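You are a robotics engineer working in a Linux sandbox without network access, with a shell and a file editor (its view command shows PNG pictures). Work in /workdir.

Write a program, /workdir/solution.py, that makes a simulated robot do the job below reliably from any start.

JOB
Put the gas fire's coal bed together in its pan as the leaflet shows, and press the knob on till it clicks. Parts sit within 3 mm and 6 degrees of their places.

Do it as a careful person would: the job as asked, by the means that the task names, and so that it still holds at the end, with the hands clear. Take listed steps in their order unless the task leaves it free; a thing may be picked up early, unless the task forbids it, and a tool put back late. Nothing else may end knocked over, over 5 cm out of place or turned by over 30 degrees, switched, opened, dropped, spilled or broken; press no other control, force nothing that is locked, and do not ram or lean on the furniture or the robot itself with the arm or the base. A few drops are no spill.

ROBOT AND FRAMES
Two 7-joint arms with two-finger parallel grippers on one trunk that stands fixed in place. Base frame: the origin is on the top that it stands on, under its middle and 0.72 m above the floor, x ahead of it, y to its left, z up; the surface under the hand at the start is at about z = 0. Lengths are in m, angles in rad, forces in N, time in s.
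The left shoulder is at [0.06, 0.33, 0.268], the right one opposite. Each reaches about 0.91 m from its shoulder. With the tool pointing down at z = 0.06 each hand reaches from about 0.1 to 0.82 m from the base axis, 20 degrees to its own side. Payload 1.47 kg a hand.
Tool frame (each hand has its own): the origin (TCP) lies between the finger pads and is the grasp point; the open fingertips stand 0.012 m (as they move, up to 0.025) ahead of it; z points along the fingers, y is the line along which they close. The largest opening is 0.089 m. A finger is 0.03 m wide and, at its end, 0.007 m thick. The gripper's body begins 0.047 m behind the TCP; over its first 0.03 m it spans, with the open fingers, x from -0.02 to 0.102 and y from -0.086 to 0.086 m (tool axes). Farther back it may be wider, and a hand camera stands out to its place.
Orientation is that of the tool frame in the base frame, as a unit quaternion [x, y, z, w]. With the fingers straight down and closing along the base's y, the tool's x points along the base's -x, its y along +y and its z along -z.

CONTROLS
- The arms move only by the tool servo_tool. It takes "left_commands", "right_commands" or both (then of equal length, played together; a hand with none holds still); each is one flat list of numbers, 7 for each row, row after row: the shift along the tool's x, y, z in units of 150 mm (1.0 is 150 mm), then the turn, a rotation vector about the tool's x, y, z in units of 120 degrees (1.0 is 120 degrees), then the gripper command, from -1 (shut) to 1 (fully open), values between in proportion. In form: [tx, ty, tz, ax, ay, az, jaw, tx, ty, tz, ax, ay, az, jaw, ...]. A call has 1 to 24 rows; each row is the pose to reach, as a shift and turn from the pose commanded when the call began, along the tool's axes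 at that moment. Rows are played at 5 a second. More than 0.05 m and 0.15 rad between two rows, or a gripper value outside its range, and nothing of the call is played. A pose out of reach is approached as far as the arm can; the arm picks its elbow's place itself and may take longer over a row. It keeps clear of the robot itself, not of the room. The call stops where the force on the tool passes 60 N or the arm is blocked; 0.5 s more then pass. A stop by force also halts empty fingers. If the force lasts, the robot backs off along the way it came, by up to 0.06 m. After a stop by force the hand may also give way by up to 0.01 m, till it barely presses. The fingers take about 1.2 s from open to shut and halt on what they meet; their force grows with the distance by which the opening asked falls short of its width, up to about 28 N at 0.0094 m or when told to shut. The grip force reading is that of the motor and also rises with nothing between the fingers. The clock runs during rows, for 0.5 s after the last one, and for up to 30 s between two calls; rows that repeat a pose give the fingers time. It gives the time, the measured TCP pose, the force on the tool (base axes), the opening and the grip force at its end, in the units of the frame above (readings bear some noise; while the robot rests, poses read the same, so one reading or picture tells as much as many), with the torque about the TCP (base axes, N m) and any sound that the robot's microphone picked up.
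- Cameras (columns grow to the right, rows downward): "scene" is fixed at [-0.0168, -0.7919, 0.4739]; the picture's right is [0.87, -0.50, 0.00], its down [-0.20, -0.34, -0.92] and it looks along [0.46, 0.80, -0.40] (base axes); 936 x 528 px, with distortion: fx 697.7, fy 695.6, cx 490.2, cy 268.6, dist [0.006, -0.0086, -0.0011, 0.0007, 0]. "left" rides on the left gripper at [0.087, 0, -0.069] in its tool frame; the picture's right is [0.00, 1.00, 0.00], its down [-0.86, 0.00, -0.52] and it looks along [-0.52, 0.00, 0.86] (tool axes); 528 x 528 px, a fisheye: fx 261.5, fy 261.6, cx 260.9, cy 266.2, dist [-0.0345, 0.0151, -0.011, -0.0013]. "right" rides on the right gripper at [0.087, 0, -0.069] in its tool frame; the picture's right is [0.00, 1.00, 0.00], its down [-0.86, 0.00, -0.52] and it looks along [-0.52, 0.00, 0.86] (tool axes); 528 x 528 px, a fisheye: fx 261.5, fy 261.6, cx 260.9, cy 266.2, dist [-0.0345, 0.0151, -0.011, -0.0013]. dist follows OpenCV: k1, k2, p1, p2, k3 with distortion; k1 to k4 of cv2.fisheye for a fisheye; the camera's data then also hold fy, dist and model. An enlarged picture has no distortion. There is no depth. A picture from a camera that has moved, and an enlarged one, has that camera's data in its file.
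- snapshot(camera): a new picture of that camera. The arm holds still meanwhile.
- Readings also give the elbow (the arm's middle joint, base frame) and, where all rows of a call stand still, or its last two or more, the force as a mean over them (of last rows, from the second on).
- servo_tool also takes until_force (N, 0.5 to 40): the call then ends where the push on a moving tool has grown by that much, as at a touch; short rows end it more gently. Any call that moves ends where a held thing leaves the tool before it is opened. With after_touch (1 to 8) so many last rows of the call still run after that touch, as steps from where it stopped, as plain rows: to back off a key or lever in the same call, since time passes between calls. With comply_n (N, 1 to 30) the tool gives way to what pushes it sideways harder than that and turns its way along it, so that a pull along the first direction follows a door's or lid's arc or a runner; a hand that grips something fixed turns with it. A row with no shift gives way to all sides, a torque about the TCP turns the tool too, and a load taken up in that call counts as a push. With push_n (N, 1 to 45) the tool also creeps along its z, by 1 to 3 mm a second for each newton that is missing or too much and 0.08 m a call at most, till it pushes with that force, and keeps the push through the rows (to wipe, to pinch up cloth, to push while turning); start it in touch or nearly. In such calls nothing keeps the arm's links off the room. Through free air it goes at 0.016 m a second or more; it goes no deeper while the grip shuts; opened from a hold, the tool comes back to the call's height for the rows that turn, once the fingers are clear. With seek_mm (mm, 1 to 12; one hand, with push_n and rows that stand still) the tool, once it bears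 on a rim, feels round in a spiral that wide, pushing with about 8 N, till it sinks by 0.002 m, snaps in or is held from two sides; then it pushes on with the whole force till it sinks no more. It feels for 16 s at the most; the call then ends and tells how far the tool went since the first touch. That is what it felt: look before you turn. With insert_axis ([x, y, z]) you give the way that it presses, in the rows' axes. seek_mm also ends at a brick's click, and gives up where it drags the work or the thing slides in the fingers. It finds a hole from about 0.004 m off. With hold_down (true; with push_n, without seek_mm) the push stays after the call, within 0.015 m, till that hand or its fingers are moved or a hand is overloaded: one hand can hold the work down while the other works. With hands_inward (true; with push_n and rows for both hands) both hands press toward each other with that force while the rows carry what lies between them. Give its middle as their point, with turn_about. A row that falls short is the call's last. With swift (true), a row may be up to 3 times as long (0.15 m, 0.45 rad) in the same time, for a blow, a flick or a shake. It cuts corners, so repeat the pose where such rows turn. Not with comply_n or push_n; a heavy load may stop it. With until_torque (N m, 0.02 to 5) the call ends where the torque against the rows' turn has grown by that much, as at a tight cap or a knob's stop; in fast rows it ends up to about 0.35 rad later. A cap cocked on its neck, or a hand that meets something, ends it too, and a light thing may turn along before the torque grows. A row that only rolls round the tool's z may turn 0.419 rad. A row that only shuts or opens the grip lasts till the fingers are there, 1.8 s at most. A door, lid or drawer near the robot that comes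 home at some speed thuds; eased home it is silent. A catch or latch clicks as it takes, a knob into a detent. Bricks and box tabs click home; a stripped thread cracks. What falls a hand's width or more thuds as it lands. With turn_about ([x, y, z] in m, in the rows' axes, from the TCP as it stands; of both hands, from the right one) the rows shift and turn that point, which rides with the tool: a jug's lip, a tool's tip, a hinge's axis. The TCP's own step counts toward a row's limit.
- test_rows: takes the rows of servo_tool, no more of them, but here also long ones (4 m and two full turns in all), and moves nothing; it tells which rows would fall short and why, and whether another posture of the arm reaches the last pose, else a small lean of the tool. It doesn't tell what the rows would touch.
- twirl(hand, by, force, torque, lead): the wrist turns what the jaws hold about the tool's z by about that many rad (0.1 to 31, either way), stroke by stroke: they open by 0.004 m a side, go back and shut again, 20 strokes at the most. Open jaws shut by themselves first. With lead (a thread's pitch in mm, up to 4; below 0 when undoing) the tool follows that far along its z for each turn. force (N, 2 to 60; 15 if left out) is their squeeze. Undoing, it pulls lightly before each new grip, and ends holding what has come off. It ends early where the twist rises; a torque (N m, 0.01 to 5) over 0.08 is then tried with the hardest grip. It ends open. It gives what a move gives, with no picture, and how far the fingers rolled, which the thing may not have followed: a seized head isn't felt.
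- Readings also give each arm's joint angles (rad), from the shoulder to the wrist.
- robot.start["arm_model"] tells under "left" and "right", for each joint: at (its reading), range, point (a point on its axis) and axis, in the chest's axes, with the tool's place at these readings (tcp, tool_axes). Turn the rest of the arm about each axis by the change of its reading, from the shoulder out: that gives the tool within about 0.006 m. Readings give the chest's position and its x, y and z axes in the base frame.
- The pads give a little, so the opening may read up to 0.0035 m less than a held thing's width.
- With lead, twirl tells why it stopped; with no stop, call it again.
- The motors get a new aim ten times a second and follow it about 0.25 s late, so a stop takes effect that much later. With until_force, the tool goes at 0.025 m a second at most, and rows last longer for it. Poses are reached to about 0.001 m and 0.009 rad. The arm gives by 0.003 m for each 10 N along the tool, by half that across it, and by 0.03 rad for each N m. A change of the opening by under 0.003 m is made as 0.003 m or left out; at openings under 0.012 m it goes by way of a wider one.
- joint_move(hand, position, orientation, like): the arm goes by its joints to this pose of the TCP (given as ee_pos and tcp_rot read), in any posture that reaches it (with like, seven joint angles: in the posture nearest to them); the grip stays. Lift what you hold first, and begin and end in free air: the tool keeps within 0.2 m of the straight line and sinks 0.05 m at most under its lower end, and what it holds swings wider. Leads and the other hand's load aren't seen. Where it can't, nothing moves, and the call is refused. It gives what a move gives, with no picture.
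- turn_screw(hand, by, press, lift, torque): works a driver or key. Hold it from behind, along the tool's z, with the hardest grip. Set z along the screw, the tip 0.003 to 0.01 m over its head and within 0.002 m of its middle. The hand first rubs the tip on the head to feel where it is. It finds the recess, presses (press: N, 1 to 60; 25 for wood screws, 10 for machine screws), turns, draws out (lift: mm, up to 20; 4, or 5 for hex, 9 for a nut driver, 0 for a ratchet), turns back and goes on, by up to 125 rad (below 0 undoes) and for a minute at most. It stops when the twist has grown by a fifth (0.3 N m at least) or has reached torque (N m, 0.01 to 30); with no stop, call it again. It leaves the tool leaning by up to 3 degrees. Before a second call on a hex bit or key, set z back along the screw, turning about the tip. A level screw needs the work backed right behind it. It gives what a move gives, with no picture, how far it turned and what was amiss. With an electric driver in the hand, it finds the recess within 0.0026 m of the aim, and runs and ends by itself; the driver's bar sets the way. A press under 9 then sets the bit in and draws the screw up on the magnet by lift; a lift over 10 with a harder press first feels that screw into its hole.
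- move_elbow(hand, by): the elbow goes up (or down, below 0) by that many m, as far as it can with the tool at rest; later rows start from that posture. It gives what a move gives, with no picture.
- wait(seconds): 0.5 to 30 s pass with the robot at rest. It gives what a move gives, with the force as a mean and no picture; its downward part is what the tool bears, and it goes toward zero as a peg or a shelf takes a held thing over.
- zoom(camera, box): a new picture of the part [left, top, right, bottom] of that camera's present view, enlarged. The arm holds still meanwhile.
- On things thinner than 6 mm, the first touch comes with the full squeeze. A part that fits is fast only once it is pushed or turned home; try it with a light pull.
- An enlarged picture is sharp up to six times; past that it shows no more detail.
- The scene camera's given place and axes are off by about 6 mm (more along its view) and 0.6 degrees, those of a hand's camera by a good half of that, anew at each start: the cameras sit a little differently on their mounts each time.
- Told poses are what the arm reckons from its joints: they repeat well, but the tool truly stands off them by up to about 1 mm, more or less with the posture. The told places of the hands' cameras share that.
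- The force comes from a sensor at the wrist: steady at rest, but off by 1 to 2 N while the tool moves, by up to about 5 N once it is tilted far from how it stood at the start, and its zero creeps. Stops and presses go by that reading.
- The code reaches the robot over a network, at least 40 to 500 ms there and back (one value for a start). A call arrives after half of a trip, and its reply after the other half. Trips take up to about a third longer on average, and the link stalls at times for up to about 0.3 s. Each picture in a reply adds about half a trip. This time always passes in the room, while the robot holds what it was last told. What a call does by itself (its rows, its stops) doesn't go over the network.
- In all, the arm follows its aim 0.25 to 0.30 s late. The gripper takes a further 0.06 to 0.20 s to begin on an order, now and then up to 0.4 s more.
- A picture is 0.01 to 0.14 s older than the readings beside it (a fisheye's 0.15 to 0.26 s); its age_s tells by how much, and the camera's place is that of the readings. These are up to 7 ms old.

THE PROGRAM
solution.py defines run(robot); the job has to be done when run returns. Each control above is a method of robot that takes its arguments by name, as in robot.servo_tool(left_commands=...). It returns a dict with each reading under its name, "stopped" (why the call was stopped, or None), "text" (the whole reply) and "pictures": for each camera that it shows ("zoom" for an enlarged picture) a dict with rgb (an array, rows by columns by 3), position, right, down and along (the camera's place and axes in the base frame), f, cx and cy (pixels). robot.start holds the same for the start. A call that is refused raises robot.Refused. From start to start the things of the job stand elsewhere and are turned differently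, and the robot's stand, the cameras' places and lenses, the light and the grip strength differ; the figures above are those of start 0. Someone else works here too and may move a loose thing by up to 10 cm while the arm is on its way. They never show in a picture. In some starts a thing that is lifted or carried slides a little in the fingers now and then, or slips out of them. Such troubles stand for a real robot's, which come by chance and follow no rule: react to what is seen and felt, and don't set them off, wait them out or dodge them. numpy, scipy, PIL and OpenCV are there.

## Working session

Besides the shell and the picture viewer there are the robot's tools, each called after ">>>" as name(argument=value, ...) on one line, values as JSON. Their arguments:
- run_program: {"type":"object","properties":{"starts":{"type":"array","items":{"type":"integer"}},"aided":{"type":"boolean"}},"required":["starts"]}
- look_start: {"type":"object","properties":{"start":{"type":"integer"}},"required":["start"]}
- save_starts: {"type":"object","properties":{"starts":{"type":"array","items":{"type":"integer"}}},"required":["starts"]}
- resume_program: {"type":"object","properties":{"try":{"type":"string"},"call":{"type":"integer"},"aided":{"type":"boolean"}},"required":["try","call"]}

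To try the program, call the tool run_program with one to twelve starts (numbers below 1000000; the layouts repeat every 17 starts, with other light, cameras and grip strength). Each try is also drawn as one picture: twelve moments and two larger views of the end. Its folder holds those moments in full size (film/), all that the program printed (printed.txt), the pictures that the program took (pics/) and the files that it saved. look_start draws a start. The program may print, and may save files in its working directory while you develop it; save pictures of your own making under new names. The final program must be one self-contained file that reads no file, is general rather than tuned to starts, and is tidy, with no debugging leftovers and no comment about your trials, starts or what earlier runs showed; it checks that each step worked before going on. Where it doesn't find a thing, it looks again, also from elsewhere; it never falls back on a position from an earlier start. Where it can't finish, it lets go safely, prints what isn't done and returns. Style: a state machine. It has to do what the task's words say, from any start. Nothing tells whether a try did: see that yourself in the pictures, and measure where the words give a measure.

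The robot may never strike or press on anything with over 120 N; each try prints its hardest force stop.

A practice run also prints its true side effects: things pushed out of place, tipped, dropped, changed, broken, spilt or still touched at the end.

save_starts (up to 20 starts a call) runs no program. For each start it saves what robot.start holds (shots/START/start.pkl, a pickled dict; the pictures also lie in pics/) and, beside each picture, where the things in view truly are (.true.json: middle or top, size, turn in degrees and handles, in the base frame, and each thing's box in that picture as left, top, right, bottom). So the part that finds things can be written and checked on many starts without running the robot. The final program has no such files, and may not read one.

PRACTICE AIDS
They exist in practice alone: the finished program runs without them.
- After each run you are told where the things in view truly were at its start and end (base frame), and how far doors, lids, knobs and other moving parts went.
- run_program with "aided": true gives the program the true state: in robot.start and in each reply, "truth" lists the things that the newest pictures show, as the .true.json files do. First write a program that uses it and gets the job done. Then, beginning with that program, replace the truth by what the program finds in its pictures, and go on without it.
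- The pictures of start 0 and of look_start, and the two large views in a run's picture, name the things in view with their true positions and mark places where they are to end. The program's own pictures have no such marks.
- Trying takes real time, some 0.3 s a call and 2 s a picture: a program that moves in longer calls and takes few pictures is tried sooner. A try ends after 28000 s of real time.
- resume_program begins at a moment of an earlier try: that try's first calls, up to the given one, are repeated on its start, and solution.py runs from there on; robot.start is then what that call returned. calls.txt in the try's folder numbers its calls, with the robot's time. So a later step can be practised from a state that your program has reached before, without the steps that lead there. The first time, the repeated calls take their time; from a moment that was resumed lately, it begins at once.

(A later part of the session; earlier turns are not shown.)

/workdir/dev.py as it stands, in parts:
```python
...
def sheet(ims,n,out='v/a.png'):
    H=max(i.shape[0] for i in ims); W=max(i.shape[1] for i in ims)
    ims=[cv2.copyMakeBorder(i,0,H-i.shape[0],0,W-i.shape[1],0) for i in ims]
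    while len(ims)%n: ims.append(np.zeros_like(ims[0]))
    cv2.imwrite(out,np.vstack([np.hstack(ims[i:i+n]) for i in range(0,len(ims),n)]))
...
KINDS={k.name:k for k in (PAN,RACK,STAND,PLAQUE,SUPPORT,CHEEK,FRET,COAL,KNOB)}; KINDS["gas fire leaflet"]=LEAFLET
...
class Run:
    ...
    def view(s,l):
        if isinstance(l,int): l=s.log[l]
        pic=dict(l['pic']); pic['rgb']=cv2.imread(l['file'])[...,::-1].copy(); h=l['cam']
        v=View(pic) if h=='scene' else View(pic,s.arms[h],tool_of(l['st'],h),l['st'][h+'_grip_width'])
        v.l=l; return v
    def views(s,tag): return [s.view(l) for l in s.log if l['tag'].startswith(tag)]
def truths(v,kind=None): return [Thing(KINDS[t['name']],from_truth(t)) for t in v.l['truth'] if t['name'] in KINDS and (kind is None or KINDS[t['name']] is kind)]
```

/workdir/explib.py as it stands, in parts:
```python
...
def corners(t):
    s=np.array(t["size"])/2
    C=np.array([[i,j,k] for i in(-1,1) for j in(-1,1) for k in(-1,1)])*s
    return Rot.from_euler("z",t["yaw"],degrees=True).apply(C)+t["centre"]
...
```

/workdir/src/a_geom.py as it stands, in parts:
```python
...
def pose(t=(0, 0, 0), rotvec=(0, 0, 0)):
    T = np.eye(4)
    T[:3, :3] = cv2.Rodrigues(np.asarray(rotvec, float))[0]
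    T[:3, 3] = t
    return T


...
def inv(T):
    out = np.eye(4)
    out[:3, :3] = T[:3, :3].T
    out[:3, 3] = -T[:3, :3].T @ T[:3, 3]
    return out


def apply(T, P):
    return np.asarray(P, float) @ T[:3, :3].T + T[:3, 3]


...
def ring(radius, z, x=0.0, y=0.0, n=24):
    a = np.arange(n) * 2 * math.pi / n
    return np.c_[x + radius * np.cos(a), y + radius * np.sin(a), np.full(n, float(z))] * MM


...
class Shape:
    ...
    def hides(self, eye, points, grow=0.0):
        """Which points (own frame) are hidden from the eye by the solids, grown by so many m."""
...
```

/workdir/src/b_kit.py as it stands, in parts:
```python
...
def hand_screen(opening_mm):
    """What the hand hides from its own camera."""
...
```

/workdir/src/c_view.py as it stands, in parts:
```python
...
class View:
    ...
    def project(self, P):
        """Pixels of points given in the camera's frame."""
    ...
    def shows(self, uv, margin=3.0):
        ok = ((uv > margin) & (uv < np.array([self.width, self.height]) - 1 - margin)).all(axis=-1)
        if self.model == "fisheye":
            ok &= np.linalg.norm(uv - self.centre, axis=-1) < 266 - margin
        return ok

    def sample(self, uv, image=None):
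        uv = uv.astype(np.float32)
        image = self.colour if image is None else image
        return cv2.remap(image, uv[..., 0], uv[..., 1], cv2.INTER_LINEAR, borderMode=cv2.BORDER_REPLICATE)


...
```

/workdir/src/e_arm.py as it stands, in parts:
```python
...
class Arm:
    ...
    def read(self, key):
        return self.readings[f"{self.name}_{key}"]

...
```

View /workdir/v/a.png

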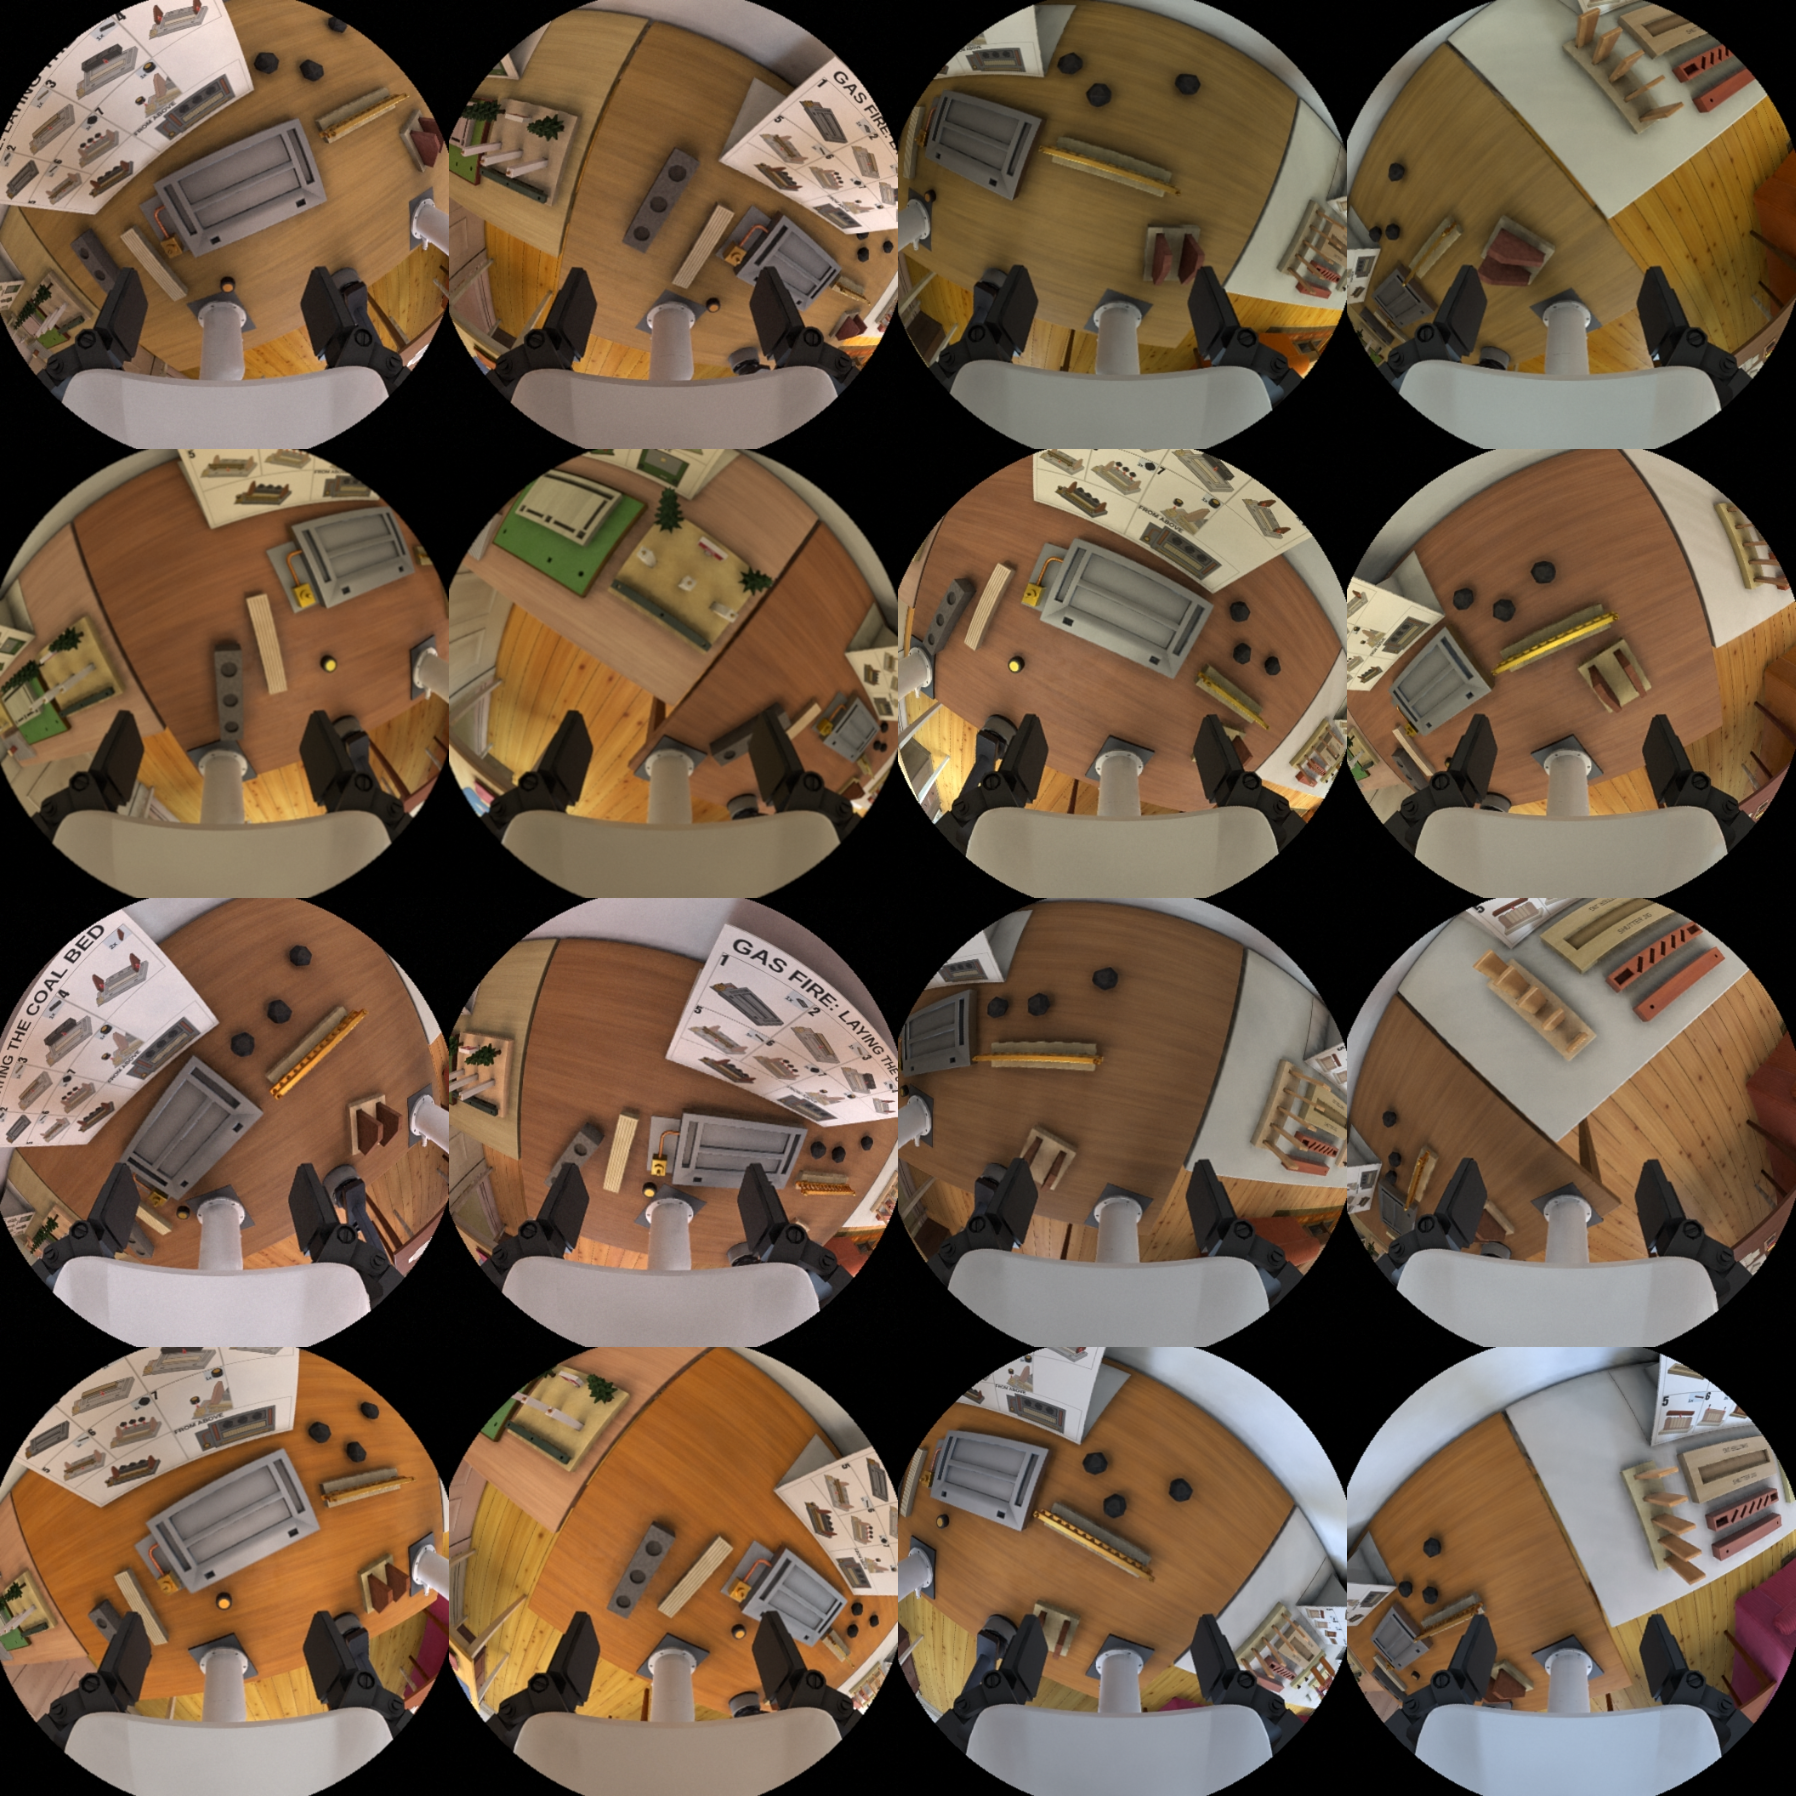

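```bash
cd /workdir && cat > col.py <<'E'
exec(open('dev.py').read())
D={}
def inside(shape,n=40):
    rng=np.random.default_rng(0); lo,hi=shape.corners.min(0),shape.corners.max(0); P=rng.uniform(lo,hi,(20000,3)); ok=np.zeros(len(P),bool)
    for _,pl in shape.solids: ok|=(P@pl[:,:3].T+pl[:,3]).max(1)<-0.003
    return P[ok][:n]
I={k:inside(k.shape) for k in KINDS.values()}
for d in sorted(glob.glob('runs/012*')):
    R=Run(d)
    for l in R.log:
        if not l['tag'].startswith(('survey','calib','pre')): continue
        v=R.view(l); ref=np.median(v.colour[460:500,200:320].reshape(-1,3),0); ts=truths(v)
        for t in ts:
            if np.linalg.norm(t.pose[:2,3]-v.told[:2,3])>0.35 or t.pose[2,3]>0.012: continue
            P=apply(t.pose,I[t.kind]); uv=v.project(apply(inv(v.told),P)); ok=v.shows(uv)
            it=inv(v.tool); ok&=~hand_screen(mm_(v.opening)).hides(apply(it,v.told[:3,3]),apply(it,P),0.003) if 0 else ~hand_screen(round(v.opening*1000)).hides(apply(it,v.told[:3,3]),apply(it,P),0.003)
            for o in ts:
                if o is not t: io=inv(o.pose); ok&=~o.kind.shape.hides(apply(io,v.told[:3,3]),apply(io,P))
            if ok.sum()<10: continue
            c=np.median(v.sample(uv[ok][None])[0],0)
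            uv=v.project(apply(inv(v.told)@t.pose,ring(t.kind.radius*1000+40,0,n=40))); uv=uv[v.shows(uv)]
            b=np.median(v.sample(uv[None])[0],0)
            D.setdefault(t.kind.name,[]).append(np.r_[c-b,c,c-ref]); D.setdefault('table',[]).append(np.r_[b-b,b,b-ref])
for k,a in D.items():
    a=np.array(a); print(k,len(a))
    for q in (1,50,99): print('   ',np.percentile(a,q,0).round(2))
E
python col.py
```

```text
burner pan 102
    [-0.24 -0.91 -0.17  4.3  -0.04 -0.09 -0.76 -0.19 -0.02]
    [ 0.06 -0.53 -0.03  4.68  0.1  -0.02 -0.4  -0.01 -0.  ]
    [ 0.34 -0.24  0.13  4.99  0.25  0.05 -0.04  0.11  0.03]
table 964
    [ 0.    0.    0.    4.11  0.14 -0.14 -0.96 -0.   -0.14]
    [ 0.    0.    0.    4.57  0.63  0.01 -0.5   0.54  0.03]
    [ 0.    0.    0.    4.91  1.02  0.16 -0.06  0.93  0.17]
burner plaque 67
    [ 0.07 -0.68 -0.14  4.53  0.26 -0.07 -0.56  0.08  0.01]
    [ 0.45 -0.25  0.04  4.88  0.36  0.05 -0.13  0.22  0.05]
    [0.59 0.1  0.17 5.23 0.53 0.1  0.16 0.34 0.09]
moulded coal 265
    [-0.96 -0.91 -0.16  3.48 -0.03 -0.08 -1.53 -0.1  -0.04]
    [-0.69 -0.54 -0.04  3.83  0.11 -0.02 -1.23  0.02 -0.  ]
    [-0.33 -0.24  0.12  4.12  0.23  0.03 -0.92  0.11  0.03]
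brass fret 79
    [-0.43 -0.11  0.03  4.19  0.57  0.08 -0.9   0.46  0.12]
    [-0.01  0.26  0.18  4.54  0.9   0.21 -0.52  0.84  0.23]
    [ 0.33  0.68  0.58  4.95  1.38  0.5  -0.02  1.23  0.47]
valve knob 103
    [-0.94 -0.48 -0.12  3.54  0.24 -0.07 -1.31  0.1  -0.04]
    [ 0.01 -0.07  0.12  4.61  0.62  0.14 -0.44  0.48  0.13]
    [0.61 0.45 0.37 5.34 1.17 0.33 0.39 0.94 0.37]
leaflet 72
    [-0.2  -0.57 -0.08  4.48 -0.02 -0.09 -0.41 -0.1  -0.01]
    [ 0.45 -0.1  -0.    5.05  0.11 -0.01 -0.05  0.03  0.  ]
    [0.77 0.02 0.05 5.28 0.33 0.07 0.31 0.13 0.05]
coal support 41
    [-0.48 -0.93 -0.24  4.    0.11 -0.08 -1.12 -0.1  -0.03]
    [-0.18 -0.5  -0.05  4.39  0.18 -0.01 -0.58  0.   -0.01]
    [ 0.01 -0.33  0.1   4.69  0.3   0.03 -0.38  0.15  0.03]
side cheek 90
    [-0.9  -0.22 -0.32  3.72  0.48 -0.26 -1.34  0.38 -0.19]
    [-0.37 -0.   -0.06  4.16  0.63 -0.06 -0.93  0.54 -0.07]
    [ 0.11  0.37  0.01  4.61  0.97  0.   -0.45  0.8   0.05]
fret stand 96
    [-0.25 -0.58 -0.11  4.38  0.15 -0.05 -0.71  0.14  0.03]
    [ 0.17 -0.24  0.02  4.72  0.4   0.04 -0.28  0.29  0.06]
    [ 0.71 -0.08  0.18  5.34  0.6   0.15  0.26  0.43  0.15]
cheek rack 49
    [-0.27 -0.49 -0.11  4.28  0.22 -0.05 -0.78  0.15  0.02]
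    [ 0.17 -0.28  0.02  4.82  0.36  0.06 -0.27  0.27  0.06]
    [ 0.53 -0.12  0.17  5.28  0.52  0.12  0.09  0.42  0.13]
```

```bash
cd /workdir && python - <<'E'
import pickle,numpy as np
L=pickle.load(open('layouts.pkl','rb'))
print(type(L), list(L)[:3] if isinstance(L,dict) else len(L))
l=L[0]; print(l if not isinstance(l,list) else l[0])
E
python - <<'E'
import os; os.chdir('/workdir')
exec(open('dev.py').read())
R=Run('012_start102'); print(R.log[0]['truth'][0]); print(R.log[0]['pic'])
ims=[]
for tag in ('pre burner','at burner','hover burner','after burner','pre side','at side','hover side','after side','pre brass','at brass','hover brass','after brass','at mould','hover mould','at valve','hover valve'):
    v=R.views(tag)[0]; im=v.rgb[...,::-1].copy()
    u,w=np.meshgrid(np.arange(0,528,6.),np.arange(0,528,6.)); d=np.stack([u,w],-1).reshape(-1,2); q=(d-v.centre)/v.f; r=np.linalg.norm(q,axis=1); a=r*(1+0.03*r*r)
    P=np.c_[q/r[:,None]*np.sin(a)[:,None],np.cos(a)]*0.3; rel=inv(v.tool)@v.told
    h=hand_screen(round(v.opening*1000)).hides(rel[:3,3],apply(rel,P))
    for p in d[h].astype(int): im[p[1],p[0]]=(0,255,0)
    ims.append(cv2.resize(im,None,fx=.85,fy=.85,interpolation=cv2.INTER_AREA))
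sheet(ims,4)
E
```

```text
<class 'dict'> [0, 1, 2]
{'name': 'burner pan', 'centre': [0.352, 0.175, 0.029], 'size': [0.35, 0.17, 0.058], 'yaw': -90.0, 'tilt': 0, 'foot_top_z': [0.0, 0.058], 'box': [316, 106, 510, 241]}
{'name': 'burner pan', 'centre': [0.352, 0.175, 0.029], 'size': [0.35, 0.17, 0.058], 'yaw': -90.0, 'tilt': 0, 'foot_top_z': [0.0, 0.058]}
{'position': array([0.451, 0.141, 0.42 ]), 'right': array([-0.432, -0.902,  0.003]), 'down': array([-0.831,  0.399,  0.388]), 'along': array([-0.351,  0.166, -0.922]), 'f': 261.5, 'cx': 260.9, 'cy': 266.2, 'fy': 261.6, 'dist': array([-0.035,  0.015, -0.011, -0.001]), 'model': 'fisheye', 'age_s': 0.237}Traceback (most recent call last):
  File "<stdin>", line 6, in <module>
IndexError: list index out of range
```

View /workdir/v/a.png

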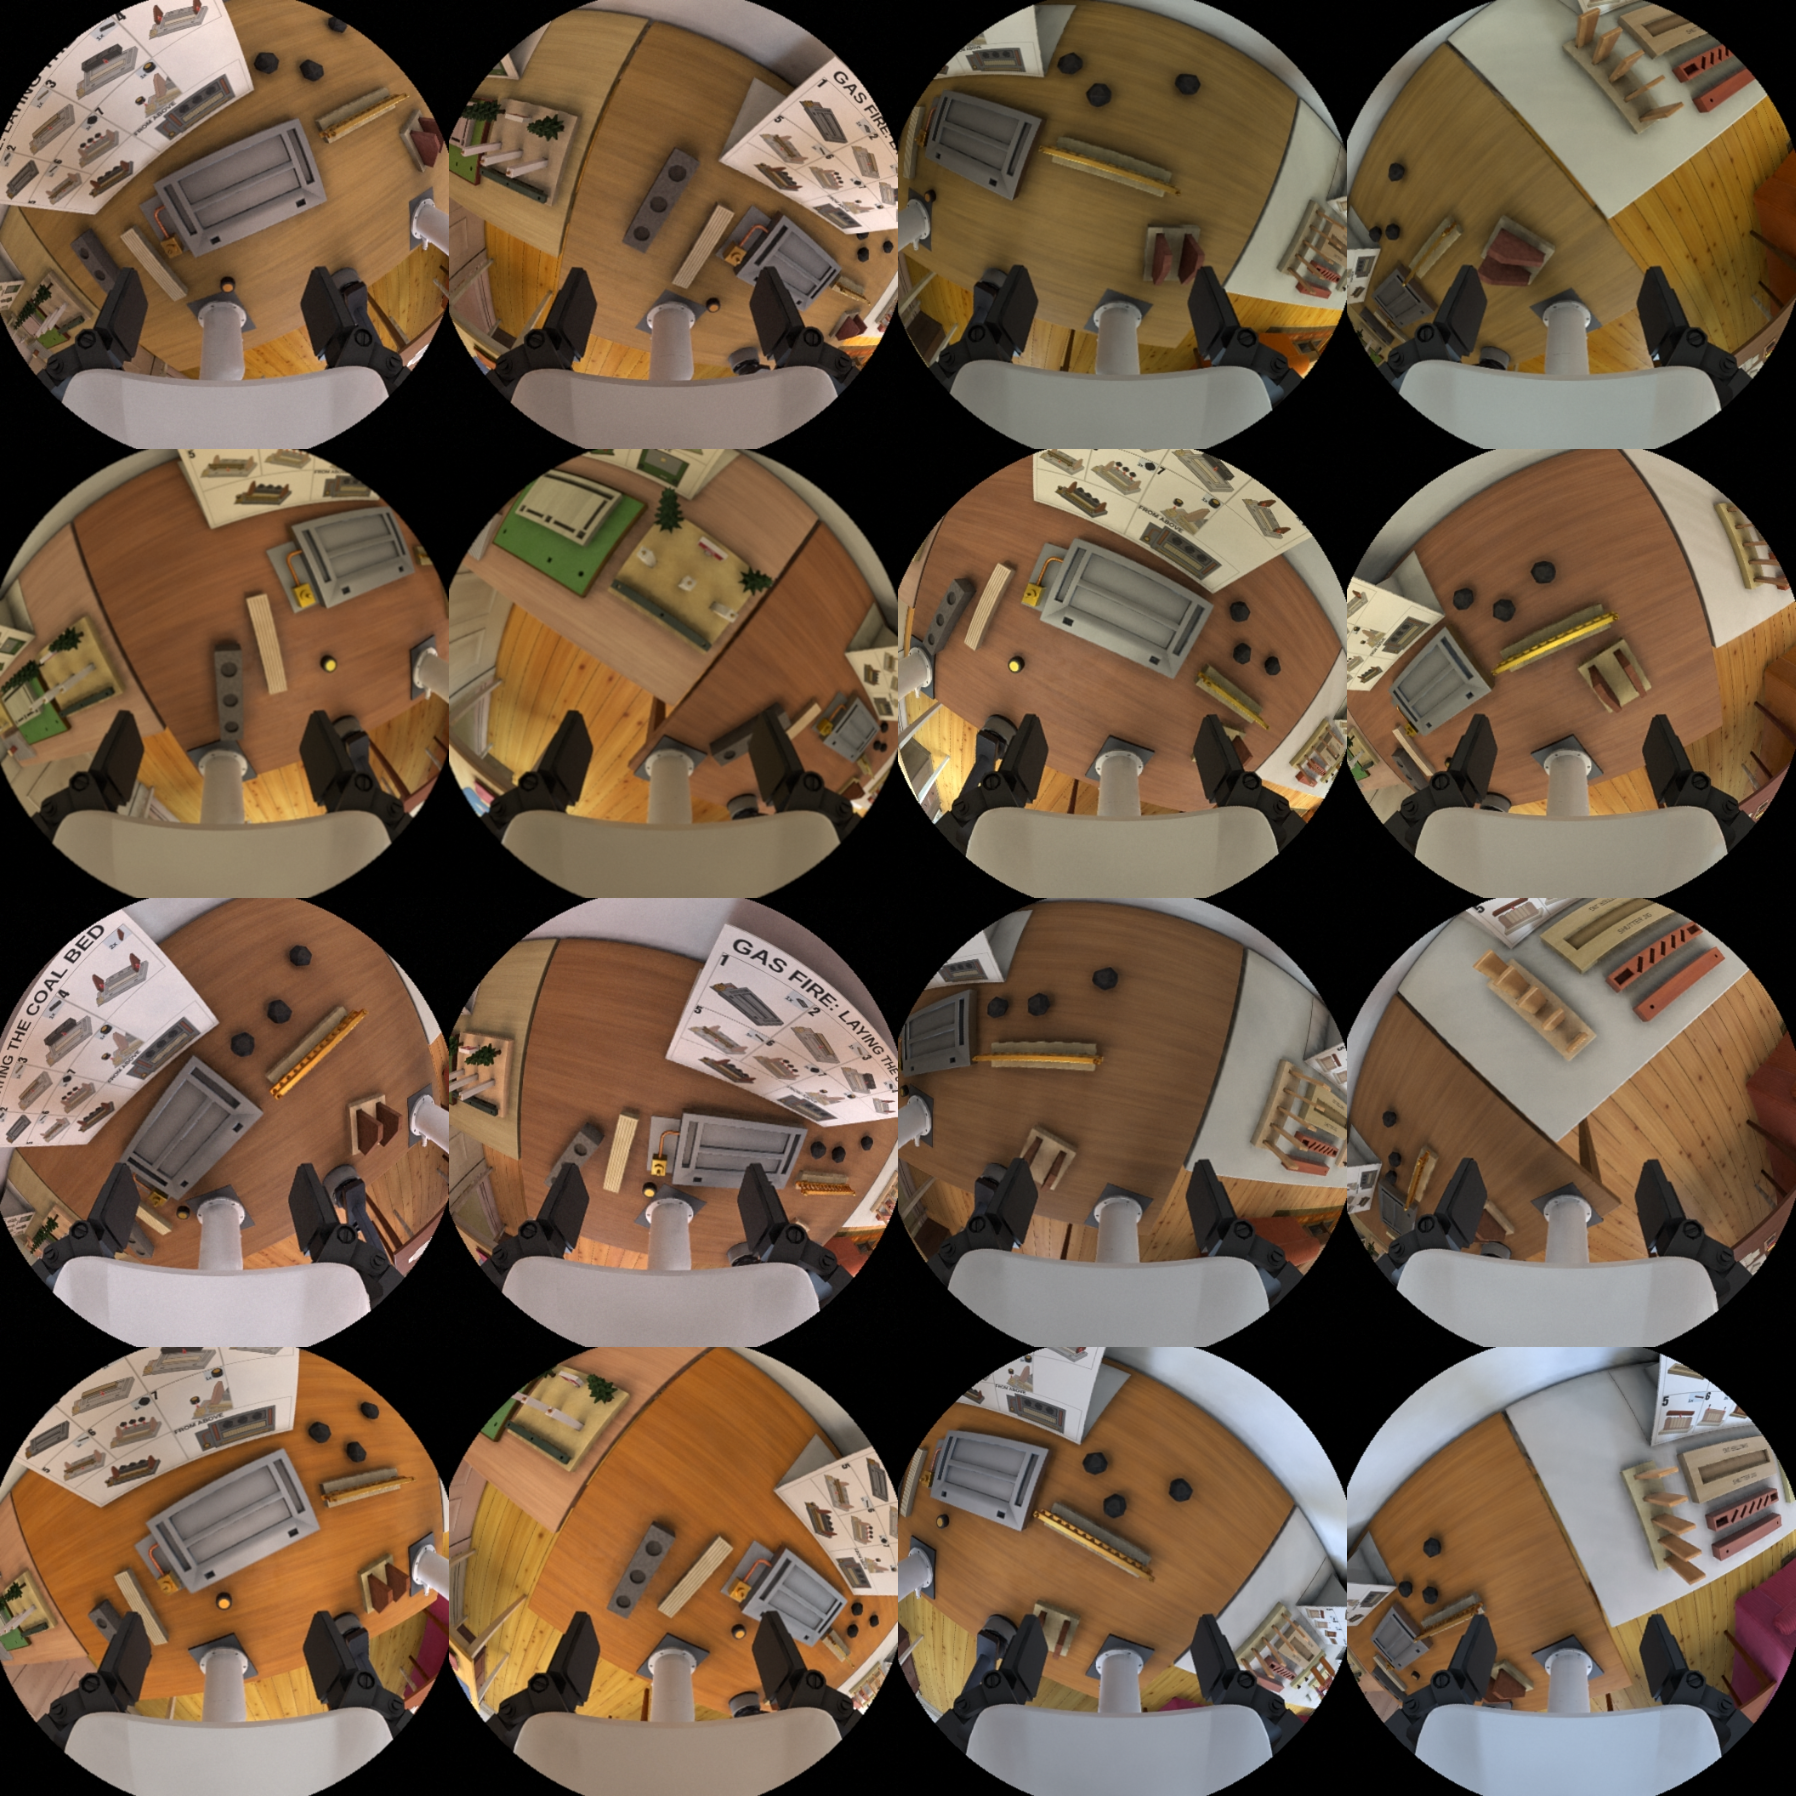

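```bash
cd /workdir && rm v/a.png; python - <<'E'
exec(open('dev.py').read())
R=Run('012_start107')
ims=[]
for tag in ('pre burner','at burner','hover burner','after burner','pre side','at side','hover side','after side','pre brass','at brass','hover brass','after brass','at mould','hover mould','at valve','hover valve'):
    ls=[l for l in R.log if l['tag'].startswith(tag)]
    if not ls: print('no',tag); continue
    v=R.view(ls[0]); im=v.rgb[...,::-1].copy()
    u,w=np.meshgrid(np.arange(0,528,6.),np.arange(0,528,6.)); d=np.stack([u,w],-1).reshape(-1,2); q=(d-v.centre)/v.f; r=np.linalg.norm(q,axis=1); a=r*(1+0.03*r*r)
    P=np.c_[q/r[:,None]*np.sin(a)[:,None],np.cos(a)]*0.3; rel=inv(v.tool)@v.told
    h=hand_screen(round(v.opening*1000)).hides(rel[:3,3],apply(rel,P))
    for p in d[h].astype(int): im[p[1],p[0]]=(0,255,0)
    ims.append(cv2.resize(im,None,fx=.8,fy=.8,interpolation=cv2.INTER_AREA))
sheet(ims,4)
E
```

```text
(no output)
```

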